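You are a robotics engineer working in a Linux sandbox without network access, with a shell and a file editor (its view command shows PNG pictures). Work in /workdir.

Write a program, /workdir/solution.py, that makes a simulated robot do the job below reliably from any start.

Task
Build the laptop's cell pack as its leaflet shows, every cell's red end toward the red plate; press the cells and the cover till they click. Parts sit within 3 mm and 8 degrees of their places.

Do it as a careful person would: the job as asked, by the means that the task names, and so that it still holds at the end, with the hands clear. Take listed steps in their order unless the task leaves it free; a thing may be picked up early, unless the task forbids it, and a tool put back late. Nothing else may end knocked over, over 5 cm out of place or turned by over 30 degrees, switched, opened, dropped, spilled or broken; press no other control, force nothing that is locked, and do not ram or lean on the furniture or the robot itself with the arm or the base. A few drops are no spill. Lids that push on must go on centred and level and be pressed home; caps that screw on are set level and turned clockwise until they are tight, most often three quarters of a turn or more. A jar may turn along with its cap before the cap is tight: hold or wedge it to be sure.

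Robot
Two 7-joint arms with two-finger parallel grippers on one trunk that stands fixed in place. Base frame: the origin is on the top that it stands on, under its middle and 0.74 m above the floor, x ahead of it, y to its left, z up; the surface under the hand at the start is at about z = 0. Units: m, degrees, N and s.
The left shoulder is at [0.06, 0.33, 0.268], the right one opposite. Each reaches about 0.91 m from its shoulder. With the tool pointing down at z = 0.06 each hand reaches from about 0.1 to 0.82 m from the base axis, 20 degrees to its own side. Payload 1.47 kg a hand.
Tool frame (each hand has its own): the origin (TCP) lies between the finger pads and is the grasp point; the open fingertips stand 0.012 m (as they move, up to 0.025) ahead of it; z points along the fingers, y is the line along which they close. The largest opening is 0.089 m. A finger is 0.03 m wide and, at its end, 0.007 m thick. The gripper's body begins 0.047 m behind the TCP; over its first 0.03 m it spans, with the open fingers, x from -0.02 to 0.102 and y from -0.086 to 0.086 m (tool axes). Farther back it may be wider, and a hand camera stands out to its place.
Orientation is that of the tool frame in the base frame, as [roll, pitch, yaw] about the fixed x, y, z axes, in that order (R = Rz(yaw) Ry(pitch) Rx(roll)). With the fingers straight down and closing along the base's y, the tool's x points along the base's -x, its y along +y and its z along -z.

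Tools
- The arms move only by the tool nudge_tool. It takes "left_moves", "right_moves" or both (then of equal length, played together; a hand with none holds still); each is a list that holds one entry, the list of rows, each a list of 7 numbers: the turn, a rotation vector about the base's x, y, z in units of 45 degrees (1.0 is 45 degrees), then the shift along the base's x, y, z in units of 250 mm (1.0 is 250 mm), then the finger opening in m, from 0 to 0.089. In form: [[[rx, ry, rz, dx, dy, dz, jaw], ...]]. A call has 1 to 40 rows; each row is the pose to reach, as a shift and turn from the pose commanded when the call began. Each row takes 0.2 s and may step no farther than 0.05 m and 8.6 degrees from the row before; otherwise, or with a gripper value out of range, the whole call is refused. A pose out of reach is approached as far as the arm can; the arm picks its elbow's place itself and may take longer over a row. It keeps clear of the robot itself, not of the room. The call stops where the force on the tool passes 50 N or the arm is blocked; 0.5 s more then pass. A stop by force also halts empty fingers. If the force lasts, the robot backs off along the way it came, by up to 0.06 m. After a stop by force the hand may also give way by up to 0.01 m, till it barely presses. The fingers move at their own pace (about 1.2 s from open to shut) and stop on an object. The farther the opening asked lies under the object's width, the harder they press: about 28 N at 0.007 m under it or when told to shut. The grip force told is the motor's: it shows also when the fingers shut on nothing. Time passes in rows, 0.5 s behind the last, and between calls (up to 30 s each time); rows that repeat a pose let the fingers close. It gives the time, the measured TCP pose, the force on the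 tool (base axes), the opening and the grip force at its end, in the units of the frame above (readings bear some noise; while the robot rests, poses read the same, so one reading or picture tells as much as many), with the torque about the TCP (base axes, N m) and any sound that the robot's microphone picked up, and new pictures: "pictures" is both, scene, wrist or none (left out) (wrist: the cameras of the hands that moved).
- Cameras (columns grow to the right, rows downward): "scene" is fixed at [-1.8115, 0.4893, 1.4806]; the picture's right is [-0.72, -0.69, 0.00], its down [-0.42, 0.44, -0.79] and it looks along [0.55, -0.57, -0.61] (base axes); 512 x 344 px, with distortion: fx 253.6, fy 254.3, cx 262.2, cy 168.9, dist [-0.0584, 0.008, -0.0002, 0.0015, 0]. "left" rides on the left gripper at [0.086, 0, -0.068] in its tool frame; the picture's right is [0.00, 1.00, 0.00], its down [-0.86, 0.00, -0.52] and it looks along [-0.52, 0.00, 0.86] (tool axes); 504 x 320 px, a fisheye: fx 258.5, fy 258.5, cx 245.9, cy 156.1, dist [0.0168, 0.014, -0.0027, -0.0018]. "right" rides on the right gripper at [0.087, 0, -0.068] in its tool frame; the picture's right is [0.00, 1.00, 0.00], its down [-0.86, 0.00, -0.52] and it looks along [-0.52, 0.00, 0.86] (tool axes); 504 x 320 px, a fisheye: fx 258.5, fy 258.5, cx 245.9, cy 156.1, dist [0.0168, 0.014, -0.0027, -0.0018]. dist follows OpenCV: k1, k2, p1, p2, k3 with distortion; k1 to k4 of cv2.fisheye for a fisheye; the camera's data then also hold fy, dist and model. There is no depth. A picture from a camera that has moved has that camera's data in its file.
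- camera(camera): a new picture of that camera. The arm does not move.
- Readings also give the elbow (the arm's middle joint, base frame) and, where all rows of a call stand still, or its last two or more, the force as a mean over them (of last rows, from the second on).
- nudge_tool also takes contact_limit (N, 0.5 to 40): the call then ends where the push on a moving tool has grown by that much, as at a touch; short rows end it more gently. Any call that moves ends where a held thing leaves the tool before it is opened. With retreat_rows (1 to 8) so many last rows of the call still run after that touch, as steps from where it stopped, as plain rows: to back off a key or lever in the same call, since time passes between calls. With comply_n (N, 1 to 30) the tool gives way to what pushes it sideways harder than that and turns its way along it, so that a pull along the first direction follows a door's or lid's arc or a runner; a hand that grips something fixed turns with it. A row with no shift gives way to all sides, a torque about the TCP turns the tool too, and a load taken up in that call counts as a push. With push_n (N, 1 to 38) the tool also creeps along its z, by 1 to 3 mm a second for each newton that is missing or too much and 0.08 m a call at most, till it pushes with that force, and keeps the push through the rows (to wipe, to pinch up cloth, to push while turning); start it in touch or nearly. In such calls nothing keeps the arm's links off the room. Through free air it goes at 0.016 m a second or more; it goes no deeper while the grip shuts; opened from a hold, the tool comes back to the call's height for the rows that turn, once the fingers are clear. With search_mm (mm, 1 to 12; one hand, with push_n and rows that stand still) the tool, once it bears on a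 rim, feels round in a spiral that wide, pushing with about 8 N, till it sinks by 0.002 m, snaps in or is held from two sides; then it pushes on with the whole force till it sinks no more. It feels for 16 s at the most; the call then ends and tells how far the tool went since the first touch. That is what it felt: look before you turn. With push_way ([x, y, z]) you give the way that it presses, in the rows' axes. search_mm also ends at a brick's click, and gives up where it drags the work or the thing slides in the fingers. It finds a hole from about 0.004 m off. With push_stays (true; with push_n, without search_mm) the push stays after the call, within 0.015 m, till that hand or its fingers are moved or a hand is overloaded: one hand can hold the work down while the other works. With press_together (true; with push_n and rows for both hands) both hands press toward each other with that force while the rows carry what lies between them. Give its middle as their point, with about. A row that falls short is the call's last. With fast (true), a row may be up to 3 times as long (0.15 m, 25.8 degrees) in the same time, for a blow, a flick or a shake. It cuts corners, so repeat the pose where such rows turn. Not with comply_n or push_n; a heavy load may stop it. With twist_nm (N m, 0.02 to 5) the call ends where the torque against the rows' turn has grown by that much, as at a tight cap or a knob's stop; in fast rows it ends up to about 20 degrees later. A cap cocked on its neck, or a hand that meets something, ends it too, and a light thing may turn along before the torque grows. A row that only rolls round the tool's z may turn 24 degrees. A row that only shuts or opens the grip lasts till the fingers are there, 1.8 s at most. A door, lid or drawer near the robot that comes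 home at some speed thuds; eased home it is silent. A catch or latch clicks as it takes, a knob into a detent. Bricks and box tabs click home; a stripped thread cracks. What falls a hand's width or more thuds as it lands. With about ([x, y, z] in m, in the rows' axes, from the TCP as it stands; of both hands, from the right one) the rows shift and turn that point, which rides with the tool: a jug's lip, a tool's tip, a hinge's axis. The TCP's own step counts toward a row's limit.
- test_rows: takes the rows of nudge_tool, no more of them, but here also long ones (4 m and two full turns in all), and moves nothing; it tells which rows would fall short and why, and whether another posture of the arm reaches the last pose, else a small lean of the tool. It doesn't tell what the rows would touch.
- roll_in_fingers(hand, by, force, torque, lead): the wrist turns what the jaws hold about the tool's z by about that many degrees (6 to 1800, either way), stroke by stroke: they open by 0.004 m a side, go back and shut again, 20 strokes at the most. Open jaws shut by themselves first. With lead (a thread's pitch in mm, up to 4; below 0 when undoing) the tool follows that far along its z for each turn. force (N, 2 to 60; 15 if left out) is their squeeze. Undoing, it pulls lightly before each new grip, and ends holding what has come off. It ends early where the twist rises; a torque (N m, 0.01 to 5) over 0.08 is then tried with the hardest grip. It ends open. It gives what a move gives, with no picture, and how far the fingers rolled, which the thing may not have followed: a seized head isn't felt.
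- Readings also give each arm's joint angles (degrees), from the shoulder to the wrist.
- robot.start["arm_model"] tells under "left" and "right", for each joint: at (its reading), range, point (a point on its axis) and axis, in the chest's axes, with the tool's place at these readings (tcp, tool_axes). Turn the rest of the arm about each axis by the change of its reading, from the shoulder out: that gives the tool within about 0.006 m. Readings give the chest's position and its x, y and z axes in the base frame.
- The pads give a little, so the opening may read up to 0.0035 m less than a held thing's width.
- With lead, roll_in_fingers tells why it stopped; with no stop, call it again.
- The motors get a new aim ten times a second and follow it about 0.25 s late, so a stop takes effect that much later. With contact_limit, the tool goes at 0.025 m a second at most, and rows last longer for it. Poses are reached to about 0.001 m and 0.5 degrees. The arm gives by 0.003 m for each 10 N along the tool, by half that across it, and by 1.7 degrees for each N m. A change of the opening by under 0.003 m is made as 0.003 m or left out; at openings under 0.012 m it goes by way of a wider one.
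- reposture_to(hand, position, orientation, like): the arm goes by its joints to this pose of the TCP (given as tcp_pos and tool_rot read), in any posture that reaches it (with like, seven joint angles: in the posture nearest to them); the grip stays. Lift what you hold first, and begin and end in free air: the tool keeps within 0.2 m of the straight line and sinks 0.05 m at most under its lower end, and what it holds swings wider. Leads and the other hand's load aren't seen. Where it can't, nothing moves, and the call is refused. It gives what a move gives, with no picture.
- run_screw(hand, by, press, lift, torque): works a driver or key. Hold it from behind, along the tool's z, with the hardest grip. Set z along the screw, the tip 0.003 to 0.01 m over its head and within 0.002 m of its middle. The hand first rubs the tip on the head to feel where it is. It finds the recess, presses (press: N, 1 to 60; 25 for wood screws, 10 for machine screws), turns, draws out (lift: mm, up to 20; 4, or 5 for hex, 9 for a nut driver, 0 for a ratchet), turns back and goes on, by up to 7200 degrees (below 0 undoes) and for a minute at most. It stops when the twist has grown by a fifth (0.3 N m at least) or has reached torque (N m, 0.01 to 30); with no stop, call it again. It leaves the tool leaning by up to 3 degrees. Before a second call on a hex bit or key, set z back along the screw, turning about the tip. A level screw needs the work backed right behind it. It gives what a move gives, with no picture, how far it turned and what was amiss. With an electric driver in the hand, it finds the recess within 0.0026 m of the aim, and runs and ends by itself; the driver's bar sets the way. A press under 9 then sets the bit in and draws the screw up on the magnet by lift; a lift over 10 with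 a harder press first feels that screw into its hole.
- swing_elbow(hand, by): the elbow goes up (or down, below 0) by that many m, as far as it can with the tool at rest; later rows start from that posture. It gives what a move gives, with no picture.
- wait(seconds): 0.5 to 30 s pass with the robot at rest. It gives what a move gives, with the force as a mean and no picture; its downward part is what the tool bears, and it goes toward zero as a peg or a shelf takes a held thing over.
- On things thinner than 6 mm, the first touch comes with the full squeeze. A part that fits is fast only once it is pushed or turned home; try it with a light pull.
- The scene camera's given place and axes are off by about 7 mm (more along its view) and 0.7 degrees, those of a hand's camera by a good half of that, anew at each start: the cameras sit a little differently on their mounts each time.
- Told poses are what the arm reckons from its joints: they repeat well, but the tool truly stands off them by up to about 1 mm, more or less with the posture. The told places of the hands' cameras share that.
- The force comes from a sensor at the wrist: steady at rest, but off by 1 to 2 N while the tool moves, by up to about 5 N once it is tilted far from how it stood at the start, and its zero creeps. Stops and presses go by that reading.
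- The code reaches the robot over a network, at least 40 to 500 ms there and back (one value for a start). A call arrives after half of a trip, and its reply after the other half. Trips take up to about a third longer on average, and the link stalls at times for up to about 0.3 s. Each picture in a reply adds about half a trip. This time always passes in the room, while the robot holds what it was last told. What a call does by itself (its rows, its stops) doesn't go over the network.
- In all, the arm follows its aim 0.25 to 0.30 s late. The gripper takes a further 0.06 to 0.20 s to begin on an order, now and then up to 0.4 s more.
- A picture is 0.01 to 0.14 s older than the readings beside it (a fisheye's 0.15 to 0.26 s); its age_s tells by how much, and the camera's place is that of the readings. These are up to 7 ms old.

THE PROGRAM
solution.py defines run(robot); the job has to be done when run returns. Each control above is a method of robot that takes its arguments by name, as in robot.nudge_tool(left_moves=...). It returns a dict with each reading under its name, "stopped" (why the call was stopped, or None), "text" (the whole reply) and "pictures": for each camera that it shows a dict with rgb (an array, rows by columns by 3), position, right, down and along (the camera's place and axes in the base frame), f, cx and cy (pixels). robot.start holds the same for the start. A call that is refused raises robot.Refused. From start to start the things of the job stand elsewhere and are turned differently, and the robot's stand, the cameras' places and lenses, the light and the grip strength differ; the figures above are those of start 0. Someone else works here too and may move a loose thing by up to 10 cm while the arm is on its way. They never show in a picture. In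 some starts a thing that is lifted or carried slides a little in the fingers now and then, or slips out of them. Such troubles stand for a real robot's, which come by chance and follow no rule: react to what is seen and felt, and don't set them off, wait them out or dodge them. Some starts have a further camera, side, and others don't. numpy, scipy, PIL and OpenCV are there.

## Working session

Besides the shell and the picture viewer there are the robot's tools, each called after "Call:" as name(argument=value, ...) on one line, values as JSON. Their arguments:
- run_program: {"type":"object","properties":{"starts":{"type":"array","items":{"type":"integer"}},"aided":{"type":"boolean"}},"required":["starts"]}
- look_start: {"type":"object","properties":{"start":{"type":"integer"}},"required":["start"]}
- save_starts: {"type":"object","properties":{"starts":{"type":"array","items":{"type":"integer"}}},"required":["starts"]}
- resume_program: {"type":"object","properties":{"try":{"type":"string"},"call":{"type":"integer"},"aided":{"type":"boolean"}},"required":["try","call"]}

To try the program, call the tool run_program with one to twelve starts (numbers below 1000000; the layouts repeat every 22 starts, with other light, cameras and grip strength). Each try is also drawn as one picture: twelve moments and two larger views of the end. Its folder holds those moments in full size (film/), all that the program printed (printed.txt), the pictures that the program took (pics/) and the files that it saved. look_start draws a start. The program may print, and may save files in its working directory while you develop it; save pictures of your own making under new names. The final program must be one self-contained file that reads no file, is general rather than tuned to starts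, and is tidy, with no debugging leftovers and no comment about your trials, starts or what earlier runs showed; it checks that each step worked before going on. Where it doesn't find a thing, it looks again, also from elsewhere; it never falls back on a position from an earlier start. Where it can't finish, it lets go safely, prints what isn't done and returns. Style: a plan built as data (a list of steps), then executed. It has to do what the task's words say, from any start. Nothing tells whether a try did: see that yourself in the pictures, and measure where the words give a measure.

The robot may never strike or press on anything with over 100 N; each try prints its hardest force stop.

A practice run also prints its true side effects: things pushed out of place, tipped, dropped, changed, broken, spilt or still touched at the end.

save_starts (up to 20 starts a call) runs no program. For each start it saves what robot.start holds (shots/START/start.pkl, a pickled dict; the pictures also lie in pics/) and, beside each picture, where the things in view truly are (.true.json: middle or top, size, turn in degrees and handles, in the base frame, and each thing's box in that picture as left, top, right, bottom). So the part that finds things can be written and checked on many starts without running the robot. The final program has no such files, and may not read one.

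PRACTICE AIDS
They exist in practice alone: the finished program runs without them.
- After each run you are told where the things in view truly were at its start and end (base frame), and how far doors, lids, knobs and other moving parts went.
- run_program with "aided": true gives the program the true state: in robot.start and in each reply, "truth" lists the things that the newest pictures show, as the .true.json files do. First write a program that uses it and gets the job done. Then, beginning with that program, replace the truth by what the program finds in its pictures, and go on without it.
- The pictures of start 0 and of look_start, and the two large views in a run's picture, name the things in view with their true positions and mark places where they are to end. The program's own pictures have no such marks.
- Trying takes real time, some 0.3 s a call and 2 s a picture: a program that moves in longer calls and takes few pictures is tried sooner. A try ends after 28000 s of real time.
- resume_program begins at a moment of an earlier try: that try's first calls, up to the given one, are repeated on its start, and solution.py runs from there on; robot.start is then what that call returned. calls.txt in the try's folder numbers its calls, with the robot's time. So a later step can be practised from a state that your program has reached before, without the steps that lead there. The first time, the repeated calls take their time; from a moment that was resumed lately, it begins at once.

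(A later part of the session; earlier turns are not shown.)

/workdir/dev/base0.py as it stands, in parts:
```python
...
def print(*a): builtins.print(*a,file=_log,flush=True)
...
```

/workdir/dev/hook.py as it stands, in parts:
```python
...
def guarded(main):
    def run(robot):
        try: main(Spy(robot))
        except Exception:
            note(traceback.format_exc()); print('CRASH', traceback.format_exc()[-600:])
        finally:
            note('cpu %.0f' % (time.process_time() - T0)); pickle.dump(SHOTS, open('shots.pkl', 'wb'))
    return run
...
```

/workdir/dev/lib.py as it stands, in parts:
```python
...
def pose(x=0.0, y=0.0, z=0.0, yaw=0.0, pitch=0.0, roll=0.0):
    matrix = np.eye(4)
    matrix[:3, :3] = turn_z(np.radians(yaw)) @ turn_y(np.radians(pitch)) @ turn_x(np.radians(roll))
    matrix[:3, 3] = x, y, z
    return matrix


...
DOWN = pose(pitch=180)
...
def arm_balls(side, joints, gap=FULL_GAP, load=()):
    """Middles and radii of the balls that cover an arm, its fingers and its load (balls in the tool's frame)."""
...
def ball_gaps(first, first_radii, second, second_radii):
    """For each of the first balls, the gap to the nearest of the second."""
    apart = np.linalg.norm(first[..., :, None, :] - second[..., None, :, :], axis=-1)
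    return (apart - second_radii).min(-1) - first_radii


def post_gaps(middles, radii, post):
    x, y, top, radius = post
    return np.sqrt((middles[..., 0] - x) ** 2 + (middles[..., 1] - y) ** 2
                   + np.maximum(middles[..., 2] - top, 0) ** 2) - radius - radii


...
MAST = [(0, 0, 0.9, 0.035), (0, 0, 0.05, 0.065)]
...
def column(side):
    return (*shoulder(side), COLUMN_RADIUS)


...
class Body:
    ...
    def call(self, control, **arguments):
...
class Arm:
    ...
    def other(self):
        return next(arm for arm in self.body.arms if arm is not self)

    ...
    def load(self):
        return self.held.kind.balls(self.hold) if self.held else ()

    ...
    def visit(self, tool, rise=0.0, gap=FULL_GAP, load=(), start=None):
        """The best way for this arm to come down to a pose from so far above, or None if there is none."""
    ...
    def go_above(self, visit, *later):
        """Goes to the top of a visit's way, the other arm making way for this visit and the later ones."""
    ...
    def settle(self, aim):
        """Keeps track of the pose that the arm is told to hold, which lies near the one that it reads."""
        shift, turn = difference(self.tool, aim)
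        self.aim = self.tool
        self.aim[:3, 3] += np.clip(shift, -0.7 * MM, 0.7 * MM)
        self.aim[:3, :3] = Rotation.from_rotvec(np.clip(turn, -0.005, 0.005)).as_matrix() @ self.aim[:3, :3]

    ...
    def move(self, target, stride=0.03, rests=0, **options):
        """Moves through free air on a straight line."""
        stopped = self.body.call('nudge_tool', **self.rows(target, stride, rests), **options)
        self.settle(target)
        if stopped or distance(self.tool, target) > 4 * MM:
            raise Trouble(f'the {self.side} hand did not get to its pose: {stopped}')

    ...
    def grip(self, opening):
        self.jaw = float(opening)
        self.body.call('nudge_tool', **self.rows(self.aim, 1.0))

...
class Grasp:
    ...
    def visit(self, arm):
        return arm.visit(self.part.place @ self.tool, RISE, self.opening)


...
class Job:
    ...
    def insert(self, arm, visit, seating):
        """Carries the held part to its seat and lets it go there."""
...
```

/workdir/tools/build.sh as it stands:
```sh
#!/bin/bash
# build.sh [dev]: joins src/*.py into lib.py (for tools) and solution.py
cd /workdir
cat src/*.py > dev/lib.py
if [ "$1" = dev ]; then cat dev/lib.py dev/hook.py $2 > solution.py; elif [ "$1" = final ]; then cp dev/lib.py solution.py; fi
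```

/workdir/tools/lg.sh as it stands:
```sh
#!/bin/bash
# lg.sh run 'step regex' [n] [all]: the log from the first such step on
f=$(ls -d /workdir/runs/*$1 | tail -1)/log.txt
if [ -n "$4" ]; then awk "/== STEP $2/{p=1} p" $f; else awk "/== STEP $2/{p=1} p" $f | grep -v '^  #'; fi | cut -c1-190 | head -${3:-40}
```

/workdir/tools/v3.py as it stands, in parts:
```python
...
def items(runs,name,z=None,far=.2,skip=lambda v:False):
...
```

Call:
run_program(starts=[0,2,3,4,5,7,8,10], aided=true)

```text
start 0: the program ran to its end; ended at 529 s after 295 calls; force stops 0; side effects: none; picture: runs/021_start0/film.png
truly, at the start (base frame, m): lower battery shell middle [0.269, 0.011, 0.006], turned -93.0 degrees; black contact plate middle [0.363, 0.212, 0.014], turned -90.0 degrees; white contact plate middle [0.363, 0.292, 0.014], turned -90.0 degrees; white contact plate middle [0.363, 0.172, 0.014], turned -90.0 degrees; red contact plate middle [0.363, 0.252, 0.014], turned -90.0 degrees; green guard board middle [0.327, -0.215, 0.014], turned -58.0 degrees; green lithium cell middle [0.536, 0.34, 0.009], turned -125.0 degrees; green lithium cell middle [0.151, 0.108, 0.009], turned 179.0 degrees; green lithium cell middle [0.453, 0.134, 0.009], turned -39.0 degrees; green lithium cell middle [0.091, -0.215, 0.009], turned -35.0 degrees; green lithium cell middle [0.119, -0.254, 0.009], turned 2.0 degrees; green lithium cell middle [0.466, -0.062, 0.009], turned -98.0 degrees; battery cover middle [0.359, 0.026, 0.01], turned -87.0 degrees; battery leaflet middle [0.633, 0.036, 0.133], turned -87.0 degrees; pink board rack middle [0.327, -0.215, 0.006], turned -58.0 degrees; pink plate rack middle [0.363, 0.232, 0.006], turned -90.0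 degrees
truly, at the end (base frame, m): lower battery shell middle [0.268, 0.012, 0.006], turned -94.0 degrees; black contact plate middle [0.273, 0.116, 0.011], turned -93.0 degrees; white contact plate middle [0.269, 0.047, 0.011], turned -93.0 degrees; white contact plate middle [0.265, -0.022, 0.011], turned -94.0 degrees; red contact plate middle [0.26, -0.091, 0.011], turned -93.0 degrees; green guard board middle [0.292, 0.011, 0.012], turned -94.0 degrees; green lithium cell middle [0.282, 0.081, 0.012], turned -93.0 degrees; green lithium cell middle [0.278, 0.012, 0.012], turned -93.0 degrees; green lithium cell middle [0.252, -0.056, 0.012], turned -94.0 degrees; green lithium cell middle [0.091, -0.215, 0.009], turned -35.0 degrees; green lithium cell middle [0.119, -0.254, 0.009], turned 2.0 degrees; green lithium cell middle [0.274, -0.057, 0.012], turned -94.0 degrees; battery cover middle [0.359, 0.026, 0.01], turned -87.0 degrees; pink cell rest middle [0.171, -0.129, 0.004], turned -90.0 degrees; letter r keycap middle [0.222, -0.352, 0.006], turned -78.0 degrees; letter m keycap middle [0.274, -0.352, 0.006], turned -105.0 degrees
cell 2: the right arm finds no free way
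cell 2: the right arm finds no free way
cell 2: the right arm finds no free way
cell 2: the right arm finds no free way
cell 5: the right arm does not get to its posture
cell 5: the left arm does not get to its posture
cell 5: the left arm does not get to its posture
cell 5: the left arm does not get to its posture
cell 5: the left arm does not get to its posture
not done: cell 5

start 2: the program ran to its end; ended at 428 s after 253 calls; force stops 0; side effects: pack cell is still touched; picture: runs/021_start2/film.png
truly, at the start (base frame, m): lower battery shell middle [0.213, 0.35, 0.006], turned -98.0 degrees; black contact plate middle [0.358, 0.498, 0.014], turned -87.0 degrees; white contact plate middle [0.354, 0.578, 0.014], turned -87.0 degrees; white contact plate middle [0.36, 0.458, 0.014], turned -87.0 degrees; red contact plate middle [0.356, 0.538, 0.014], turned -87.0 degrees; green guard board middle [0.354, 0.102, 0.014], turned -98.0 degrees; green lithium cell middle [0.17, 0.54, 0.009], turned -18.0 degrees; green lithium cell middle [0.457, 0.525, 0.009], turned -18.0 degrees; green lithium cell middle [0.481, 0.331, 0.009], turned -65.0 degrees; green lithium cell middle [0.337, 0.224, 0.009], turned 17.0 degrees; green lithium cell middle [0.143, 0.151, 0.009], turned -124.0 degrees; green lithium cell middle [0.226, 0.229, 0.009], turned -5.0 degrees; battery cover middle [0.466, 0.07, 0.01], turned -94.0 degrees; pink plate rack middle [0.357, 0.518, 0.006], turned -87.0 degrees; pink cell rest middle [0.258, 0.55, 0.004], turned -90.0 degrees; pink board rack middle [0.354, 0.102, 0.006], turned -98.0 degrees
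truly, at the end (base frame, m): lower battery shell middle [0.212, 0.351, 0.006], turned -98.0 degrees; black contact plate middle [0.227, 0.454, 0.011], turned -98.0 degrees; white contact plate middle [0.205, 0.317, 0.011], turned -98.0 degrees; white contact plate middle [0.215, 0.385, 0.011], turned -98.0 degrees; red contact plate middle [0.195, 0.249, 0.011], turned -98.0 degrees; green guard board middle [0.236, 0.348, 0.011], turned -98.0 degrees; green lithium cell middle [0.17, 0.54, 0.009], turned -18.0 degrees; green lithium cell middle [0.23, 0.415, 0.02], turned -99.0 degrees; green lithium cell middle [0.481, 0.331, 0.009], turned -65.0 degrees; green lithium cell middle [0.222, 0.35, 0.012], turned -98.0 degrees; green lithium cell middle [0.212, 0.281, 0.012], turned -98.0 degrees; green lithium cell middle [0.225, 0.226, 0.009], turned -5.0 degrees; battery cover middle [0.466, 0.07, 0.01], turned -94.0 degrees; pink cell rest middle [0.258, 0.55, 0.004], turned -90.0 degrees; pink plate rack middle [0.357, 0.518, 0.006], turned -87.0 degrees; pink cell rest middle [0.263, 0.109, 0.004], turned -90.0 degrees
cell 3: the left hand did not get to its pose: None
cell 3: the left hand did not get to its pose: None
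cell 3: the left hand did not get to its pose: None
cell 3: the left hand did not get to its pose: None
cell 3: the left hand did not get to its pose: None
not done: cell 3

start 3: the program ran to its end; ended at 831 s after 397 calls; force stops 0; side effects: none; picture: runs/021_start3/film.png
truly, at the start (base frame, m): lower battery shell middle [0.164, 0.032, 0.006], turned -114.0 degrees; black contact plate middle [0.373, 0.241, 0.014], turned -71.0 degrees; white contact plate middle [0.348, 0.317, 0.014], turned -71.0 degrees; white contact plate middle [0.386, 0.203, 0.014], turned -71.0 degrees; red contact plate middle [0.361, 0.279, 0.014], turned -71.0 degrees; green guard board middle [0.427, -0.135, 0.014], turned -90.0 degrees; green lithium cell middle [0.232, 0.372, 0.009], turned -26.0 degrees; green lithium cell middle [0.493, 0.265, 0.009], turned 88.0 degrees; green lithium cell middle [0.436, 0.004, 0.009], turned -153.0 degrees; green lithium cell middle [0.154, -0.186, 0.009], turned 16.0 degrees; green lithium cell middle [0.421, -0.312, 0.009], turned -95.0 degrees; green lithium cell middle [0.35, -0.202, 0.009], turned -20.0 degrees; battery cover middle [0.311, 0.039, 0.01], turned -88.0 degrees; battery leaflet middle [0.612, -0.089, 0.133], turned -94.0 degrees; pink plate rack middle [0.367, 0.26, 0.006], turned -71.0 degrees; pink board rack middle [0.427, -0.135, 0.006], turned -90.0 degrees
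truly, at the end (base frame, m): lower battery shell middle [0.165, 0.035, 0.006], turned -115.0 degrees; black contact plate middle [0.208, 0.13, 0.011], turned -115.0 degrees; white contact plate middle [0.178, 0.067, 0.011], turned -115.0 degrees; white contact plate middle [0.148, 0.005, 0.011], turned -115.0 degrees; green lithium cell middle [0.183, 0.103, 0.012], turned -115.0 degrees; green lithium cell middle [0.153, 0.041, 0.012], turned -115.0 degrees; green lithium cell middle [0.144, -0.031, 0.012], turned -115.0 degrees; green lithium cell middle [0.174, 0.031, 0.012], turned -116.0 degrees; green lithium cell middle [0.124, -0.022, 0.012], turned -115.0 degrees; green lithium cell middle [0.203, 0.094, 0.012], turned -115.0 degrees; battery cover middle [0.165, 0.035, 0.015], turned -115.0 degrees; pink cell rest middle [0.258, 0.25, 0.004], turned -90.0 degrees; pink cell rest middle [0.258, -0.19, 0.004], turned -90.0 degrees; pink plate rack middle [0.367, 0.26, 0.006], turned -71.0 degrees; pink board rack middle [0.427, -0.135, 0.006], turned -90.0 degrees; letter r keycap middle [0.222, -0.352, 0.006], turned -78.0 degrees
done

start 4: the program ran to its end; ended at 336 s after 178 calls; force stops 0; side effects: none; picture: runs/021_start4/film.png
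truly, at the start (base frame, m): lower battery shell middle [0.257, 0.334, 0.006], turned -81.0 degrees; black contact plate middle [0.356, 0.544, 0.014], turned -96.0 degrees; white contact plate middle [0.364, 0.624, 0.014], turned -96.0 degrees; white contact plate middle [0.352, 0.505, 0.014], turned -96.0 degrees; red contact plate middle [0.36, 0.584, 0.014], turned -96.0 degrees; green guard board middle [0.401, 0.124, 0.014], turned -117.0 degrees; green lithium cell middle [0.521, 0.517, 0.009], turned -151.0 degrees; green lithium cell middle [0.163, 0.457, 0.009], turned 62.0 degrees; green lithium cell middle [0.444, 0.378, 0.009], turned 71.0 degrees; green lithium cell middle [0.106, 0.013, 0.009], turned 119.0 degrees; green lithium cell middle [0.166, 0.23, 0.009], turned 117.0 degrees; green lithium cell middle [0.156, 0.136, 0.009], turned -167.0 degrees; battery cover middle [0.366, 0.332, 0.01], turned -96.0 degrees; pink board rack middle [0.401, 0.124, 0.006], turned -117.0 degrees; letter y keycap middle [0.326, -0.052, 0.006], turned 80.0 degrees; battery leaflet middle [0.624, 0.249, 0.133], turned -101.0 degrees
truly, at the end (base frame, m): lower battery shell middle [0.256, 0.335, 0.006], turned -81.0 degrees; black contact plate middle [0.238, 0.438, 0.011], turned -81.0 degrees; white contact plate middle [0.248, 0.369, 0.011], turned -81.0 degrees; white contact plate middle [0.26, 0.301, 0.011], turned -81.0 degrees; red contact plate middle [0.271, 0.233, 0.011], turned -80.0 degrees; green guard board middle [0.279, 0.339, 0.012], turned -81.0 degrees; green lithium cell middle [0.521, 0.517, 0.009], turned -151.0 degrees; green lithium cell middle [0.163, 0.457, 0.009], turned 62.0 degrees; green lithium cell middle [0.444, 0.378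, 0.009], turned 71.0 degrees; green lithium cell middle [0.106, 0.013, 0.009], turned 119.0 degrees; green lithium cell middle [0.166, 0.23, 0.009], turned 117.0 degrees; green lithium cell middle [0.065, 0.161, 0.009], turned 168.0 degrees; battery cover middle [0.366, 0.332, 0.01], turned -96.0 degrees; pink cell rest middle [0.258, 0.11, 0.004], turned -90.0 degrees; letter r keycap middle [0.222, -0.052, 0.006], turned -78.0 degrees; letter m keycap middle [0.274, -0.052, 0.006], turned -105.0 degrees
cell 1: the cell is not between the fingers
cell 1: the cell has moved
cell 1: the right arm does not get to its posture
cell 1: the right arm does not get to its posture
cell 1: the right arm does not get to its posture
not done: cell 1

start 5: the program ran to its end; ended at 220 s after 115 calls; force stops 0; side effects: none; picture: runs/021_start5/film.png
truly, at the start (base frame, m): lower battery shell middle [0.303, -0.094, 0.006], turned -97.0 degrees; black contact plate middle [0.407, 0.144, 0.014], turned -81.0 degrees; white contact plate middle [0.393, 0.223, 0.014], turned -81.0 degrees; white contact plate middle [0.413, 0.104, 0.014], turned -81.0 degrees; red contact plate middle [0.4, 0.183, 0.014], turned -81.0 degrees; green guard board middle [0.362, -0.296, 0.014], turned -95.0 degrees; green lithium cell middle [0.055, 0.165, 0.009], turned 57.0 degrees; green lithium cell middle [0.162, 0.201, 0.009], turned -51.0 degrees; green lithium cell middle [0.362, 0.071, 0.009], turned -116.0 degrees; green lithium cell middle [0.19, -0.022, 0.009], turned -178.0 degrees; green lithium cell middle [0.466, -0.306, 0.009], turned 137.0 degrees; green lithium cell middle [0.21, -0.367, 0.012], turned 157.0 degrees; battery cover middle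 [0.438, -0.083, 0.01], turned -112.0 degrees; pink plate rack middle [0.403, 0.164, 0.006], turned -81.0 degrees; pink cell rest middle [0.258, 0.15, 0.004], turned -90.0 degrees; pink board rack middle [0.362, -0.296, 0.006], turned -95.0 degrees
truly, at the end (base frame, m): lower battery shell middle [0.302, -0.092, 0.006], turned -97.0 degrees; black contact plate middle [0.314, 0.011, 0.011], turned -97.0 degrees; white contact plate middle [0.307, -0.058, 0.011], turned -97.0 degrees; white contact plate middle [0.296, -0.126, 0.011], turned -97.0 degrees; red contact plate middle [0.288, -0.195, 0.011], turned -97.0 degrees; green guard board middle [0.362, -0.296, 0.014], turned -95.0 degrees; green lithium cell middle [0.055, 0.165, 0.009], turned 57.0 degrees; green lithium cell middle [0.162, 0.201, 0.009], turned -51.0 degrees; green lithium cell middle [0.363, 0.071, 0.009], turned -116.0 degrees; green lithium cell middle [0.19, -0.022, 0.009], turned -178.0 degrees; green lithium cell middle [0.466, -0.306, 0.009], turned 137.0 degrees; green lithium cell middle [0.21, -0.367, 0.012], turned 157.0 degrees; battery cover middle [0.438, -0.083, 0.01], turned -112.0 degrees; battery leaflet middle [0.626, -0.109, 0.133], turned -89.0 degrees; pink plate rack middle [0.403, 0.163, 0.006], turned -81.0 degrees; pink board rack middle [0.362, -0.296, 0.006], turned -95.0 degrees
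second white plate: the white plate has slipped out
CRASH .py", line 1662, in g
    try: r = f(self, *a, **k)
             ~^^^^^^^^^^^^^^^
  File "solution.py", line 1131, in recover
    self.search(lost.kind, lost.place)
    ~~~~~~~~~~~^^^^^^^^^^^^^^^^^^^^^^^
  File "solution.py", line 1662, in g
    try: r = f(self, *a, **k)
             ~^^^^^^^^^^^^^^^
  File "solution.py", line 1121, in search
    if len(self.every(kind)) == COUNTS[kind]:
                                ~~~~~~^^^^^^
KeyError: Kind(name='white plate', size=(47, 2.8, 17.6), shape=<<run_path>.Shape object at 0x7f109882e210>, height=0.0088, pattern=(), level=0.0, yaws=range(0, 0))

start 7: the program ran to its end; ended at 427 s after 220 calls; force stops 0; side effects: none; picture: runs/021_start7/film.png
truly, at the start (base frame, m): lower battery shell middle [0.292, -0.088, 0.006], turned -62.0 degrees; black contact plate middle [0.353, 0.15, 0.014], turned -87.0 degrees; white contact plate middle [0.348, 0.23, 0.014], turned -87.0 degrees; white contact plate middle [0.355, 0.11, 0.014], turned -87.0 degrees; red contact plate middle [0.35, 0.19, 0.014], turned -87.0 degrees; green guard board middle [0.42, -0.252, 0.014], turned -102.0 degrees; green lithium cell middle [0.149, 0.232, 0.009], turned -88.0 degrees; green lithium cell middle [0.438, 0.219, 0.009], turned 99.0 degrees; green lithium cell middle [0.091, -0.045, 0.009], turned -140.0 degrees; green lithium cell middle [0.163, -0.135, 0.009], turned -64.0 degrees; green lithium cell middle [0.411, -0.378, 0.009], turned -29.0 degrees; green lithium cell middle [0.148, -0.244, 0.009], turned 94.0 degrees; battery cover middle [0.437, -0.041, 0.01], turned 89.0 degrees; pink board rack middle [0.42, -0.252, 0.006], turned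 -102.0 degrees; battery leaflet middle [0.618, -0.088, 0.133], turned -97.0 degrees; pink plate rack middle [0.351, 0.17, 0.006], turned -87.0 degrees
truly, at the end (base frame, m): lower battery shell middle [0.292, -0.088, 0.006], turned -62.0 degrees; black contact plate middle [0.242, 0.002, 0.011], turned -62.0 degrees; white contact plate middle [0.274, -0.059, 0.011], turned -62.0 degrees; white contact plate middle [0.307, -0.12, 0.011], turned -62.0 degrees; red contact plate middle [0.339, -0.18, 0.011], turned -62.0 degrees; green guard board middle [0.313, -0.077, 0.012], turned -62.0 degrees; green lithium cell middle [0.149, 0.232, 0.009], turned -88.0 degrees; green lithium cell middle [0.3, -0.083, 0.012], turned -62.0 degrees; green lithium cell middle [0.091, -0.045, 0.009], turned -140.0 degrees; green lithium cell middle [0.333, -0.144, 0.012], turned -61.0 degrees; green lithium cell middle [0.411, -0.378, 0.009], turned -29.0 degrees; green lithium cell middle [0.148, -0.244, 0.009], turned 94.0 degrees; battery cover middle [0.437, -0.041, 0.01], turned 89.0 degrees; pink board rack middle [0.42, -0.252, 0.006], turned -102.0 degrees; pink cell rest middle [0.258, -0.29, 0.004], turned -90.0 degrees; pink cell rest middle [0.258, 0.15, 0.004], turned -90.0 degrees
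cell 2: the left arm finds no free way
cell 3: the left arm finds no free way
cell 3: the left arm finds no free way
cell 3: the left arm finds no free way
cell 3: the left arm finds no free way
cell 3: the left arm finds no free way
not done: cell 3

start 8: the program ran to its end; ended at 870 s after 419 calls; force stops 0; side effects: none; picture: runs/021_start8/film.png
truly, at the start (base frame, m): lower battery shell middle [0.269, 0.316, 0.006], turned -86.0 degrees; black contact plate middle [0.386, 0.515, 0.014], turned -97.0 degrees; white contact plate middle [0.396, 0.594, 0.014], turned -97.0 degrees; white contact plate middle [0.381, 0.475, 0.014], turned -97.0 degrees; red contact plate middle [0.391, 0.555, 0.014], turned -97.0 degrees; green guard board middle [0.351, 0.112, 0.014], turned -92.0 degrees; green lithium cell middle [0.179, 0.714, 0.009], turned 97.0 degrees; green lithium cell middle [0.402, 0.725, 0.009], turned 75.0 degrees; green lithium cell middle [0.187, 0.379, 0.009], turned 92.0 degrees; green lithium cell middle [0.537, 0.182, 0.009], turned 6.0 degrees; green lithium cell middle [0.439, 0.226, 0.009], turned 136.0 degrees; green lithium cell middle [0.09, 0.032, 0.009], turned 123.0 degrees; battery cover middle [0.355, 0.33, 0.01], turned -88.0 degrees; pink board rack middle [0.351, 0.112, 0.006], turned -92.0 degrees; letter y keycap middle [0.326, -0.052, 0.006], turned 80.0 degrees; letter c keycap middle [0.322, -0.106, 0.006], turned -96.0 degrees
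truly, at the end (base frame, m): lower battery shell middle [0.271, 0.318, 0.006], turned -86.0 degrees; battery cover middle [0.271, 0.318, 0.015], turned -86.0 degrees; pink cell rest middle [0.258, 0.11, 0.004], turned -90.0 degrees; pink board rack middle [0.351, 0.112, 0.006], turned -92.0 degrees; pink cell rest middle [0.258, 0.55, 0.004], turned -90.0 degrees; pink plate rack middle [0.389, 0.535, 0.006], turned -97.0 degrees; battery leaflet middle [0.629, 0.446, 0.133], turned -101.0 degrees; letter m keycap middle [0.274, -0.052, 0.006], turned -105.0 degrees; letter r keycap middle [0.222, -0.052, 0.006], turned -78.0 degrees; letter y keycap middle [0.326, -0.052, 0.006], turned 80.0 degrees; letter d keycap middle [0.271, -0.106, 0.006], turned -70.0 degrees; seven keycap middle [0.22, -0.106, 0.006], turned -170.0 degrees; letter c keycap middle [0.322, -0.106, 0.006], turned -96.0 degrees
cell 4: the cell is not between the fingers
cell 4: the cell has moved
cover: the cover does not go in
cover: the cover does not go in
done

start 10: the program ran to its end; ended at 508 s after 301 calls; force stops 0; side effects: pack cell is still touched; picture: runs/021_start10/film.png
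truly, at the start (base frame, m): lower battery shell middle [0.442, -0.153, 0.006], turned 92.0 degrees; black contact plate middle [0.416, 0.045, 0.014], turned -100.0 degrees; white contact plate middle [0.43, 0.124, 0.014], turned -100.0 degrees; white contact plate middle [0.41, 0.005, 0.014], turned -100.0 degrees; red contact plate middle [0.423, 0.084, 0.014], turned -100.0 degrees; green guard board middle [0.348, -0.371, 0.014], turned -86.0 degrees; green lithium cell middle [0.341, 0.227, 0.009], turned -166.0 degrees; green lithium cell middle [0.136, -0.118, 0.009], turned -10.0 degrees; green lithium cell middle [0.232, 0.032, 0.014], turned 16.0 degrees; green lithium cell middle [0.262, -0.182, 0.009], turned -70.0 degrees; green lithium cell middle [0.449, -0.338, 0.009], turned 141.0 degrees; green lithium cell middle [0.167, -0.474, 0.013], turned -153.0 degrees; battery cover middle [0.354, -0.183, 0.01], turned -87.0 degrees; pink plate rack middle [0.42, 0.065, 0.006], turned -100.0 degrees; pink board rack middle [0.348, -0.371, 0.006], turned -86.0 degrees; pink cell rest middle [0.254, 0.059, 0.004], turned -91.0 degrees
truly, at the end (base frame, m): lower battery shell middle [0.444, -0.152, 0.006], turned 92.0 degrees; black contact plate middle [0.449, -0.255, 0.011], turned 92.0 degrees; white contact plate middle [0.445, -0.186, 0.011], turned 92.0 degrees; white contact plate middle [0.445, -0.118, 0.011], turned 92.0 degrees; red contact plate middle [0.443, -0.049, 0.011], turned 92.0 degrees; green guard board middle [0.42, -0.153, 0.012], turned 92.0 degrees; green lithium cell middle [0.341, 0.227, 0.009], turned -166.0 degrees; green lithium cell middle [0.136, -0.118, 0.009], turned -10.0 degrees; green lithium cell middle [0.434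, -0.166, 0.03], turned -89.0 degrees; green lithium cell middle [0.262, -0.182, 0.009], turned -70.0 degrees; green lithium cell middle [0.432, -0.083, 0.012], turned 92.0 degrees; green lithium cell middle [0.167, -0.474, 0.013], turned -153.0 degrees; battery cover middle [0.339, -0.135, 0.01], turned -87.0 degrees; battery leaflet middle [0.633, -0.075, 0.133], turned -92.0 degrees; pink plate rack middle [0.42, 0.065, 0.006], turned -100.0 degrees; pink board rack middle [0.348, -0.371, 0.006], turned -86.0 degrees
cell 2: the cell does not go in
cell 2: the cell does not go in
cell 2: the cell does not go in
cell 2: the cell does not go in
cell 2: the cell does not go in
not done: cell 2
```

```bash
cd /workdir; grep -h '!! STOP' runs/021_*/log.txt | cut -c1-220; echo; echo 5; tools/lg.sh 021_start5 'second white' 30 all | cut -c1-150 | tail -22; echo 2;  tools/lg.sh 021_start2 'cell 3' 34 all | cut -c1-150| tail -16; echo 10; tools/lg.sh 021_start10 'cell 2' 26 | cut -c1-170 | head -14
```

```text
!! STOP 110 stopped in row 11 (left hand): the held thing left the tool; the commanded pose is now the measured one

5
   track plate rack True (402.7 163.1 0.0|99.1) p-0.0 ERR[-0.9 0.5 0.0|-179.9] tilt0 1.00/110
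   track white plate True (394.4 222.3 13.8|9.2) p-0.0 ERR[1.3 -0.9 -0.2|0.2] tilt0 0.82/92
  #100 t199 nud l d[  0.91   0.13 -38.  ] r0.0 n4 PIC35 -> [394.  221.9  73.7] g18.1 F[ 0.4 -0.3  0.2]  
   track plate rack True (402.6 163.0 0.0|99.2) p-0.0 ERR[-0.9 0.6 0.0|-179.8] tilt0 0.97/211
   track white plate True (394.2 222.3 13.8|9.2) p-0.0 ERR[1.0 -0.9 -0.2|0.2] tilt0 0.79/184
  #101 t200 nud l d[ -0.22   0.01 -12.  ] r0.0 n1 -> [394.3 222.   60.8] g18.1 F[ 0.  -0.5  0. ]  
  #102 t202 nud l d[  0.   0. -20.] r0.0 n7 lim4 -> [394.4 222.1  41.1] g18.1 F[ 0.2 -0.3  0.3]  
  #103 t203 nud l d[0. 0. 0.] r0.0 n1 -> [394.4 222.   41.1] g3.2 F[ 0.2 -0.3  0.3]  
  #104 t205 nud l d[ 0.  0. 15.] r0.0 n3 -> [393.6 222.2  56.2] g3.2 F[-0.1 -0.1 -0.2]  
  #105 t206 nud l d[ 0.  0. 55.] r0.0 n2 -> [393.7 222.2 111.3] g3.2 F[ 0.6 -0.2 -0.3]  
 insert
  #106 t207 rep l J[-51 -26 106 127  33  50  27] off 1 -> [303.7 -58.  109.2] g3.2 F[ 0.1 -0.2  0. ]  
  #107 t208 nud l d[0. 0. 0.] r0.0 n1 PIC36 -> [304.5 -57.1 109.1] g3.2 F[-0.2 -0.1 -0.3]  
   hold white plate [-1.0 0.3 0.1|p-0.4 y0.1] 0.69/35 book ERR[0.3 -0.0 -0.2|0.1] tilt2
   track shell True (302.0 -91.7 0.0|-96.9) p-0.0 ERR[-0.3 -0.0 0.0|0.1] tilt0 0.84/556
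  #108 t210 nud l d[ -0.03   0.04 -35.  ] r0.1 n4 PIC37 -> [304.8 -56.7  73.8] g2.7 F[ 0.2 -0.4  0. ]  
   hold white plate [-1.0 0.2 0.2|p-0.1 y0.0] 1.00/34 book ERR[0.7 -0.6 -0.5|0.1] tilt2
   track shell True (302.0 -91.8 0.0|-97.0) p-0.0 ERR[-0.2 -0.0 0.0|-0.0] tilt0 0.84/524
  #109 t212 nud l d[  0.05  -0.11 -15.  ] r0.1 n3 -> [304.9 -56.7  58.9] g2.7 F[ 0.1 -0.1 -0.1]  
  #110 t214 nud l d[  0.   0. -22.] r0.0 n15 lim3 -> [304.6 -57.3  44.1] g0.0 F[-0.1 -0.2  1.4]  STOP stopped in row 11 (left hand): the held thing le
!! STOP 110 stopped in row 11 (left hand): the held thing left the tool; the commanded pose is now the measured one
!! TROUBLE in insert : the white plate has slipped out
2
 insert
  #235 t403 rep l J[  83   55 -126  162   46   86    0] off 1 -> [232.5 426.8 115.9] g18.3 F[-0.5 -0.4 -0.8]  
  #236 t404 nud l d[0. 0. 0.] r0.0 n1 PIC61 -> [232.4 426.7 115.6] g18.3 F[-0.7 -0.4 -0.9]  
   hold cell [-0.4 -0.1 0.3|p0.2 y-0.1] 0.90/49 book ERR[-0.7 0.4 -0.1|0.2] tilt0
   track shell True (213.0 351.3 0.0|-98.0) p-0.0 ERR[-0.4 1.0 0.0|-0.0] tilt0 0.76/365
  #237 t405 nud l d[  0.32  -1.17 -35.31] r0.3 n4 PIC62 -> [232.1 424.9  80.4] g18.3 F[-0.9 -0.3 -0.5]  
   hold cell [-0.7 0.0 0.3|p0.4 y-0.2] 0.83/47 book ERR[-1.5 0.1 1.0|0.2] tilt0
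   track shell True (212.9 351.3 0.0|-98.0) p-0.0 ERR[-0.5 0.8 0.0|0.0] tilt0 0.67/239
  #238 t407 nud l d[ -0.23  -0.45 -29.25] r0.4 n3 -> [233.1 424.9  50.7] g18.3 F[-0.6 -0.5 -0.4]  
  #239 t408 nud l d[ 0.   0.  -6.1] r0.0 n5 lim3 -> [232.8 425.   45.9] g18.3 F[-0.6  0.4  2.4]  
  #240 t410 nud l d[0. 0. 0.] r0.0 n1 -> [232.8 424.8  44.8] g23.2 F[-0.5 -0.4 -0.5]  
  #241 t411 nud l d[ 0.  0. 35.] r0.0 n4 PIC63 -> [232.5 425.   79.9] g23.2 F[-0.7 -0.3 -0.3]  
   track shell True (213.0 351.1 0.0|-98.0) p-0.0 ERR[-0.2 1.0 0.0|-0.0] tilt0 0.62/506
   seated [0.4 0.7 0.5|p-1.1 y0.7] 0.15/40 ERR[-3.2 0.2 -8.4|1.0] tilt16
 press
  #242 t413 rep l J[  76   52 -117  163    8   44   -6] off 2 -> [162.4 616.1 157.5] g23.2 F[2.1 0.5 0.2]  
10
== STEP cell 2 cpu 27
 take cell (222.0 29.9 9.2|-164.3) right grasp (0.0 0.0 20.5|-0.0) lean -0 0 open 36 cost 0.0 0.6 ['0.3']
   track cell True (222.2 29.4 13.7|-164.2) p2.5 ERR[10.1 -0.2 0.2|179.8] tilt7 0.58/92 0.71/92
   track cell True (221.6 29.2 14.9|-164.3) p2.0 ERR[10.8 -0.1 1.3|179.7] tilt7 0.57/182 0.69/182
 insert
   hold cell [0.6 -0.2 -0.1|p-0.1 y0.2] 0.45/51 book ERR[10.7 0.2 1.4|179.6] tilt8
   track shell True (443.7 -153.0 0.0|91.7) p-0.0 ERR[-1.0 0.3 0.0|-0.3] tilt0 0.77/406
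   hold cell [1.0 -0.2 0.1|p-0.2 y0.1] 0.49/51 book ERR[11.0 -0.4 1.3|179.7] tilt8
   track shell True (443.7 -153.1 0.0|91.7) p-0.0 ERR[-1.1 0.3 0.0|-0.3] tilt0 0.74/393
!! TROUBLE in insert : the cell does not go in
== STEP cell 2 cpu 29
 insert
   hold cell [1.3 0.0 0.3|p-0.3 y0.5] 0.51/51 book ERR[11.0 0.1 0.7|179.6] tilt8
   track shell True (443.6 -152.7 0.0|91.6) p-0.0 ERR[-0.7 0.4 0.0|-0.4] tilt0 0.76/407
```

```bash
cd /workdir && tools/lg.sh 021_start2 'cell 3' 70 all | grep -v 'track\|hold' | cut -c1-140 | sed -n '2,3p;21,44p'; echo 0; tools/lg.sh 021_start0 'cell 5' 200 all | grep -v 'track\|hold' | cut -c1-130 | head -48
```

```text
 take cell (459.1 523.9 7.7|-16.4) left grasp (-7.4 0.0 20.5|180.0) lean -20 0 open 36 cost 2.6 1.1 ['1.1']
  #221 t381 rep r J[ 67  14 -16  71 -10  92 -82] off 1 -> [425.9  71.5 414.4] g0.0 F[ 0.2 -0.2 -0.2]  
  #238 t407 nud l d[ -0.23  -0.45 -29.25] r0.4 n3 -> [233.1 424.9  50.7] g18.3 F[-0.6 -0.5 -0.4]  
  #239 t408 nud l d[ 0.   0.  -6.1] r0.0 n5 lim3 -> [232.8 425.   45.9] g18.3 F[-0.6  0.4  2.4]  
  #240 t410 nud l d[0. 0. 0.] r0.0 n1 -> [232.8 424.8  44.8] g23.2 F[-0.5 -0.4 -0.5]  
  #241 t411 nud l d[ 0.  0. 35.] r0.0 n4 PIC63 -> [232.5 425.   79.9] g23.2 F[-0.7 -0.3 -0.3]  
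   seated [0.4 0.7 0.5|p-1.1 y0.7] 0.15/40 ERR[-3.2 0.2 -8.4|1.0] tilt16
 press
  #242 t413 rep l J[  76   52 -117  163    8   44   -6] off 2 -> [162.4 616.1 157.5] g23.2 F[2.1 0.5 0.2]  
  #243 t415 rep l J[  72   51 -118  162  -37    8   -9] off 2 -> [275.4 689.3 225.5] g23.2 F[2.7 2.5 0.6]  
  #244 t417 rep l J[  68   51 -118  160  -83  -27  -12] off 1 -> [355.1 587.9 156.5] g23.2 F[ 1.4  2.  -0.4]  
  #245 t418 rep l J[  64   51 -119  159 -130  -63  -13] off 1 -> [231.9 418.1 115.3] g23.2 F[ 0.1  0.1 -0.5]  
  #246 t420 nud l d[0. 0. 0.] r0.0 n1 -> [231.9 418.4 115.5] g0.0 F[ 0.   0.  -0.7]  
  #247 t422 nud l d[  0.   0. -64.] r0.1 n5 -> [232.1 418.6  57.1] g0.0 F[-1.1 -0.3 16.7]  
!! TROUBLE in move : the left hand did not get to its pose: None
  #248 t423 nud l d[ 0.   0.  42.9] r0.0 n2 -> [231.4 417.9  93.7] g0.0 F[ 0.1  0.  -0.9]  
!! TROUBLE in move : the left hand did not get to its pose: None
== STEP cell 3 cpu 35
 press
  #249 t424 nud l d[0. 0. 0.] r0.0 n1 -> [231.4 417.8  94.8] g0.0 F[ 0.1 -0.1 -0.7]  
  #250 t425 nud l d[  0.    0.  -43.1] r0.1 n4 -> [232.1 418.7  57.2] g0.0 F[-1.6  0.1 19.3]  
!! TROUBLE in move : the left hand did not get to its pose: None
  #251 t426 nud l d[ 0.   0.  42.8] r0.0 n2 -> [231.6 417.5  93.7] g0.0 F[ 0.1  0.  -0.7]  
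!! TROUBLE in move : the left hand did not get to its pose: None
== STEP cell 3 cpu 35
 press
0
== STEP cell 5 cpu 54
 take cell (92.0 -217.7 9.2|-34.6) left grasp (-20.0 0.0 20.5|-0.0) lean -0 0 open 36 cost 1.7 3.2 ['0.8']
  #256 t495 rep r J[ -76   74  154  129  -35  116 -136] off 10 -> [ 267.8 -246.4  385.5] g0.0 F[ 0.3 -0.1 -0.2]  
  #257 t497 rep r J[-139   78  137  120  -50  120 -121] off 25 -> [ 219.4 -607.7  340.2] g0.0 F[ 0.6 -0.2 -0.3]  
  #258 t498 rep r J[-138   77  137  120  -50  120 -121] off 25 -> [ 220.6 -607.   340.2] g0.0 F[ 0.7  0.  -0.4]  
  #259 t499 rep r J[-138   77  137  120  -50  120 -121] off 25 -> [ 220.6 -607.   340.2] g0.0 F[ 0.7 -0.1 -0.5]  
!! TROUBLE in travel : the right arm does not get to its posture
== STEP cell 5 cpu 55
 take cell (92.0 -217.7 9.2|-34.6) left grasp (-20.0 0.0 20.5|-0.0) lean -0 0 open 36 cost 1.7 3.3 ['0.9']
#260 reposture_to REFUSED it found no way there; nothing moved [ 58.  25.  33. 111. -18.  49.  66.]
  #261 t502 rep l J[ 58  14  20 123 -10  46  19] off 0 -> [ 173.5 -137.7   97.3] g0.0 F[ 0.1 -0.4 -0.2]  
#262 reposture_to REFUSED it found no way there; nothing moved [ 58.  25.  33. 111. -18.  49.  66.]
  #263 t504 nud l d[-98.45 -68.83   2.63] r30.8 n7 -> [  80.3 -202.3   99.6] g0.0 F[-0.3 -0.5 -0.4]  
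!! TROUBLE in move : the left hand did not get to its pose: None
#264 reposture_to REFUSED it found no way there; nothing moved [ 58.  25.  33. 111. -18.  49.  66.]
#265 reposture_to REFUSED it found no way there; nothing moved [ 64.  24.  26. 111. -14.  49.  62.]
  #266 t506 nud l d[-2.1  -0.4  -2.01] r0.7 n1 -> [  79.9 -202.8   99.7] g0.0 F[-0.1 -0.5 -0.4]  
#267 reposture_to REFUSED it found no way there; nothing moved [ 58.  25.  33. 111. -18.  49.  66.]
#268 reposture_to REFUSED it found no way there; nothing moved [ 64.  24.  26. 111. -14.  49.  62.]
  #269 t509 nud l d[-1.68 -0.21 -1.49] r0.4 n1 -> [  79.6 -203.    98.3] g0.0 F[-0.1 -0.4 -0.3]  
  #270 t510 rep l J[ 43  46  58 108 -43  65  78] off 2 -> [  34.2 -161.3   40.1] g0.0 F[-0.4 -0.2 -0.2]  
#271 reposture_to REFUSED it found no way there; nothing moved [ 58.  25.  33. 111. -18.  49.  66.]
  #272 t512 rep l J[ 52  35  45 110 -29  57  71] off 1 -> [  50.3 -175.2   54.4] g0.0 F[-0.2 -0.2 -0.3]  
#273 reposture_to REFUSED it found no way there; nothing moved [ 58.  25.  33. 111. -18.  49.  66.]
  #274 t514 nud l d[ 25.07 -30.96  44.94] r9.9 n4 -> [  71.1 -201.6   92.6] g0.0 F[-0.3 -0.2 -0.4]  
!! TROUBLE in move : the left hand did not get to its pose: None
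#275 reposture_to REFUSED it found no way there; nothing moved [ 58.  25.  33. 111. -18.  49.  66.]
  #276 t515 nud l d[ 3.71 -4.02  6.4 ] r1.0 n1 -> [  71.1 -201.4   92.3] g0.0 F[-0.3 -0.2 -0.4]  
!! TROUBLE in move : the left hand did not get to its pose: None
!! TROUBLE in travel : the left arm does not get to its posture
== STEP cell 5 cpu 56
 take cell (92.0 -217.7 9.2|-34.6) left grasp (-20.0 0.0 20.5|-0.0) lean -0 0 open 36 cost 1.7 3.1 ['0.8']
#277 reposture_to REFUSED it found no way there; nothing moved [ 48.  29.  45. 110. -26.  51.  72.]
  #278 t516 nud l d[ 3.71 -4.22  6.7 ] r1.1 n1 -> [  71.1 -201.4   92.3] g0.0 F[-0.3 -0.3 -0.5]  
!! TROUBLE in move : the left hand did not get to its pose: None
#279 reposture_to REFUSED it found no way there; nothing moved [ 48.  29.  45. 110. -26.  51.  72.]
  #280 t518 nud l d[ 3.71 -4.22  6.7 ] r1.1 n1 -> [  71.1 -201.4   92.3] g0.0 F[-0.3 -0.3 -0.3]  
!! TROUBLE in move : the left hand did not get to its pose: None
#281 reposture_to REFUSED it found no way there; nothing moved [ 48.  29.  45. 110. -26.  51.  72.]
  #282 t519 nud l d[ 3.71 -4.22  6.7 ] r1.1 n1 -> [  71.1 -201.4   92.3] g0.0 F[-0.3 -0.2 -0.4]  
!! TROUBLE in move : the left hand did not get to its pose: None
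!! TROUBLE in travel : the left arm does not get to its posture
== STEP cell 5 cpu 56
 take cell (92.0 -217.7 9.2|-34.6) left grasp (-20.0 0.0 20.5|-0.0) lean -0 0 open 36 cost 1.7 3.3 ['0.7']
#283 reposture_to REFUSED it found no way there; nothing moved [ 39.  35.  57. 109. -36.  55.  78.]
  #284 t521 nud l d[ 3.71 -4.22  6.7 ] r1.1 n1 -> [  71.1 -201.4   92.3] g0.0 F[-0.4 -0.3 -0.3]  
!! TROUBLE in move : the left hand did not get to its pose: None
#285 reposture_to REFUSED it found no way there; nothing moved [ 39.  35.  57. 109. -36.  55.  78.]
```

```bash
cd /workdir && cat > dev/exp8.py <<'EOF'

def main(robot):
    job = Job(robot); body = job.body; arm = body.arms[0]
    body.room.walls = np.array([.77, .58]); body.room.stands = [pose(.534, .054, 0, -102)]
    arm.grip(0.036)
    data = []
    cases = [('mast', (0, 0), 20, .2), ('mast', (0, 0), -25, .2), ('mast', (0, 0), 75, .16), ('own', (.06, .33), -40, .3), ('own', (.06, .33), -80, .3), ('other', (.06, -.33), 60, .22), ('other', (.06, -.33), 20, .22)]
    for name, c, ang, r in cases:
        for yaw in range(0, 360, 45):
            a = pose(*c, .065, ang)
            v = arm.visit(a @ pose(r, yaw=yaw) @ DOWN, 0.04, 0.036)
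            if not v or v.way[0][5] < 0.2: continue
            try:
                arm.go_above(v); arm.move(v.tool)
            except Trouble: continue
            rows = arm.rows(a @ pose(0.05, yaw=yaw) @ DOWN, 0.01)
            t = robot.test_rows(**rows)
            body.call('nudge_tool', **rows); arm.settle(arm.tool)
            data.append((name, ang, yaw, arm.joints, arm.other.joints, arm.tool, t['text'], body.reply['text']))
            try: arm.move(v.tool); arm.move(v.hover)
            except Trouble: pass
    pickle.dump(data, open('lim.pkl', 'wb'))
run = guarded(main)
EOF
tools/build.sh dev dev/exp8.py
```

```text
(no output)
```

Call:
run_program(starts=[17], aided=true)

```text
start 17: the program ran to its end; ended at 498 s after 293 calls; force stops 0; side effects: pressed on wally- with the arm or base; picture: runs/022_start17/film.png
truly, at the start (base frame, m): lower battery shell middle [0.269, -0.082, 0.006], turned -92.0 degrees; black contact plate middle [0.402, 0.12, 0.014], turned -94.0 degrees; white contact plate middle [0.408, 0.2, 0.014], turned -94.0 degrees; white contact plate middle [0.4, 0.08, 0.014], turned -94.0 degrees; red contact plate middle [0.405, 0.16, 0.014], turned -94.0 degrees; green guard board middle [0.351, -0.308, 0.014], turned -96.0 degrees; green lithium cell middle [0.225, 0.291, 0.009], turned 100.0 degrees; green lithium cell middle [0.281, 0.311, 0.009], turned 120.0 degrees; green lithium cell middle [0.154, 0.094, 0.013], turned 172.0 degrees; green lithium cell middle [0.442, -0.16, 0.009], turned 74.0 degrees; green lithium cell middle [0.162, -0.015, 0.009], turned 48.0 degrees; green lithium cell middle [0.506, -0.256, 0.009], turned 93.0 degrees; battery cover middle [0.363, -0.086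, 0.01], turned -91.0 degrees; pink plate rack middle [0.404, 0.14, 0.006], turned -94.0 degrees; battery leaflet middle [0.632, 0.032, 0.133], turned -101.0 degrees; pink board rack middle [0.351, -0.308, 0.006], turned -96.0 degrees
truly, at the end (base frame, m): lower battery shell middle [0.269, -0.082, 0.006], turned -92.0 degrees; black contact plate middle [0.402, 0.12, 0.014], turned -94.0 degrees; white contact plate middle [0.408, 0.2, 0.014], turned -94.0 degrees; white contact plate middle [0.4, 0.08, 0.014], turned -94.0 degrees; red contact plate middle [0.405, 0.16, 0.014], turned -94.0 degrees; green guard board middle [0.351, -0.308, 0.014], turned -96.0 degrees; green lithium cell middle [0.225, 0.291, 0.009], turned 100.0 degrees; green lithium cell middle [0.281, 0.311, 0.009], turned 120.0 degrees; green lithium cell middle [0.154, 0.094, 0.013], turned 172.0 degrees; green lithium cell middle [0.442, -0.16, 0.009], turned 74.0 degrees; green lithium cell middle [0.162, -0.015, 0.009], turned 48.0 degrees; green lithium cell middle [0.506, -0.256, 0.009], turned 93.0 degrees; battery cover middle [0.363, -0.086, 0.01], turned -91.0 degrees; pink cell rest middle [0.258, -0.29, 0.004], turned -90.0 degrees; pink board rack middle [0.351, -0.308, 0.006], turned -96.0 degrees; letter m keycap middle [0.274, -0.452, 0.006], turned -105.0 degrees
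```

```bash
cd /workdir && cat > tools/r1.py <<'EOF'
import sys; sys.path.insert(0,'/workdir/tools')
from vis import *
D=pickle.load(open(glob.glob('/workdir/runs/*/lim.pkl')[-1],'rb'))
print(D[0][6][:900]); print(D[0][7][-500:])
for name,ang,yaw,q,qo,tool,t,txt in D:
    mid,rad=arm_balls('left',q,.036)
    g=dict(mast=post_gaps(mid,rad,MAST[0]),foot=post_gaps(mid,rad,MAST[1]),ocol=post_gaps(mid,rad,column('right')),own=np.r_[np.ones(7),post_gaps(mid[7:],rad[7:],column('left'))],
       self=np.r_[np.ones(12),ball_gaps(mid[12:],rad[12:],mid[:7],rad[:7])],other=ball_gaps(mid,rad,*arm_balls('right',qo)))
    print(name,ang,yaw,(tool[:3,3]*1e3).round().astype(int),np.degrees(q).round().astype(int),' '.join('%s %.0f(b%d)'%(k,v.min()*1e3,v.argmin()) for k,v in g.items() if v.min()<.04))
EOF
python3 tools/r1.py
```

```text
left hand would fall short: row 10, 11, 12, 13, 14, 15, 16 (row 10: the arm would meet the robot's body; short by 0.009 m and 0.0 degrees; no clear posture reaches the last pose from here)
 0.0 degrees)
right_tcp_pos: [0.423, -0.188, 0.2995]
right_tool_rot: [-180.0, 0.0, 179.9]
right_force: [-0.1, 0.0, -0.3]
right_moment: [0.0, -0.02, 0.01]
right_finger_gap: 0.0889
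right_grasp_force: 0.0
right_joint angles: [81.1, -28.6, -48.4, 121.9, -21.4, 78.9, -139.2]
right_elbow: [0.082, -0.445, 0.5419]
left joints allow a turn about the tool's z of: [100.0, -300.0]
chest position: [-0.0, -0.0, 0.2681]
chest axes: [[1.0, 0.0, 0.0], [0.0, 1.0, 0.0], [0.0, 0.0, 1.0]]
head pan, tilt: [4.5, 64.0]
mast 20 0 [108  40  65] [ 67 -16  16 164   8  31 -85] mast -36(b24) foot 7(b24)
mast 20 45 [78 28 65] [ 66 -14  23 162  11  31 -36] mast -2(b25) foot -10(b29)
mast 20 90 [81 30 65] [ 63 -15  25 162  12  32   7] mast -18(b27) foot -14(b28)
mast 20 135 [78 28 65] [ 61 -15  29 162  14  32  52] mast -0(b20) foot -10(b29)
mast 20 180 [62 22 66] [ 58 -15  34 161  16  32  98] mast -32(b26) foot -12(b32)
mast 20 225 [77 28 65] [ 56 -16  34 162  17  32 140] mast -1(b21) foot -10(b32)
mast 20 270 [82 29 65] [ 35 -22  57 161  32  36 173] mast -17(b30) foot -14(b31)
mast 20 315 [77 29 65] [  57  -16   33  162   16   32 -130] mast -2(b25) foot -10(b32)
mast -25 0 [106 -49  65] [  58    1   26  147   -1   32 -121] mast -34(b24) foot 8(b24)
mast -25 45 [ 75 -35  65] [ 59  -2  29 150   2  32 -74] mast -13(b16) foot -10(b29)
mast -25 90 [ 78 -36  65] [ 58  -2  29 150   2  32 -29] mast -17(b27) foot -14(b28)
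mast -25 135 [ 75 -35  65] [ 64  -2  24 150   2  32  16] mast -12(b16) foot -10(b29)
mast -25 180 [ 60 -28  65] [ 65  -3  26 151   2  32  63] mast -34(b26) foot -13(b29)
mast -25 225 [ 75 -35  64] [ 63  -2  25 150   2  32 106] mast -13(b16) foot -10(b32)
mast -25 270 [ 78 -36  64] [ 63  -2  25 150   1  32 151] mast -19(b30) foot -15(b31)
mast -25 315 [ 75 -35  65] [  -7   30   91  147  -46   43 -129] mast -2(b25) foot -10(b32)
own -40 0 [212 202  65] [ 25 -45  24 181  25  44 165] own 11(b13) self 14(b15)
own -40 45 [216 210  68] [  51  -46  -21  181  -22   45 -122] own 20(b15)
own -40 90 [216 209  68] [ 55 -46 -26 180 -27  46 -74] own 22(b15)
own -40 135 [213 195  67] [ 57 -43 -24 180 -25  44 -27] own 27(b15)
own -40 180 [215 209  68] [ 55 -46 -25 181 -27  46  16] own 21(b15)
own -40 225 [214 195  67] [ 57 -43 -24 180 -25  44  63] own 26(b15)
own -40 270 [217 211  68] [ 55 -46 -26 180 -28  47 107] own 23(b15)
own -40 315 [216 208  69] [ 55 -46 -25 180 -26  46 152] own 22(b15)
own -80 0 [ 94 134  65] [ 66 -45  24 181  24  44 165] own 11(b13) self 15(b15)
own -80 45 [ 94 134  67] [ 112  -53  -48  179  -47   54 -105] own 31(b15)
own -80 135 [ 91 141  61] [118 -60 -58 179 -57  62  -9] mast 16(b24) foot 29(b24) own 31(b15)
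own -80 180 [ 93 140  62] [119 -60 -58 178 -57  62  37] own 33(b15)
own -80 225 [ 92 138  63] [118 -60 -57 178 -56  61  81] own 32(b15)
own -80 270 [ 92 137  64] [118 -60 -57 178 -56  61 127] own 33(b15)
own -80 315 [ 93 145  68] [108 -58 -46 181 -47  57 163] own 19(b15)
other 60 0 [ 146 -180   64] [ 85  22  -5 117   3  41 -42] mast 26(b10) ocol -6(b24)
other 60 45 [ 119 -227   64] [ 88  29  -5 106   3  45   7] mast 10(b10) ocol -6(b24)
other 60 90 [ 126 -216   64] [ 82  27   2 109  -1  44  54] mast 22(b10) ocol -0(b27)
other 60 135 [ 117 -232   65] [ 81  30   3 105  -2  45 101] mast 21(b10) ocol 1(b27)
other 60 180 [ 122 -223   65] [ 80  28   4 107  -3  44 146] mast 25(b10) ocol -4(b26)
other 60 225 [ 117 -232   65] [  40   44   52  102  -41   56 -145] ocol 2(b30)
other 60 270 [ 127 -215   66] [  37   41   54  107  -41   54 -101] ocol 1(b30)
other 60 315 [ 119 -229   65] [ 39  43  53 103 -42  55 -55] ocol -8(b24)
other 20 0 [ 229 -269   65] [ 52  44  29  87 -24  56 -72] ocol 0(b24)
other 20 45 [ 174 -289   65] [ 63  44  22  85 -18  55 -25] ocol -4(b24)
other 20 90 [ 191 -282   65] [ 65  42  17  87 -14  54  16] ocol 7(b27)
other 20 135 [ 170 -291   65] [ 69  42  14  85 -12  54  62] ocol 5(b27)
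other 20 180 [ 180 -286   65] [ 70  42  12  86 -10  54 104] ocol 2(b26)
other 20 225 [ 172 -290   65] [ 73  42   9  86  -7  54 149] ocol 6(b30)
other 20 270 [ 192 -282   65] [  43   53   50   84  -43   63 -149] ocol 9(b30)
other 20 315 [ 176 -288   65] [  54   47   35   85  -30   58 -109] ocol -4(b24)
```

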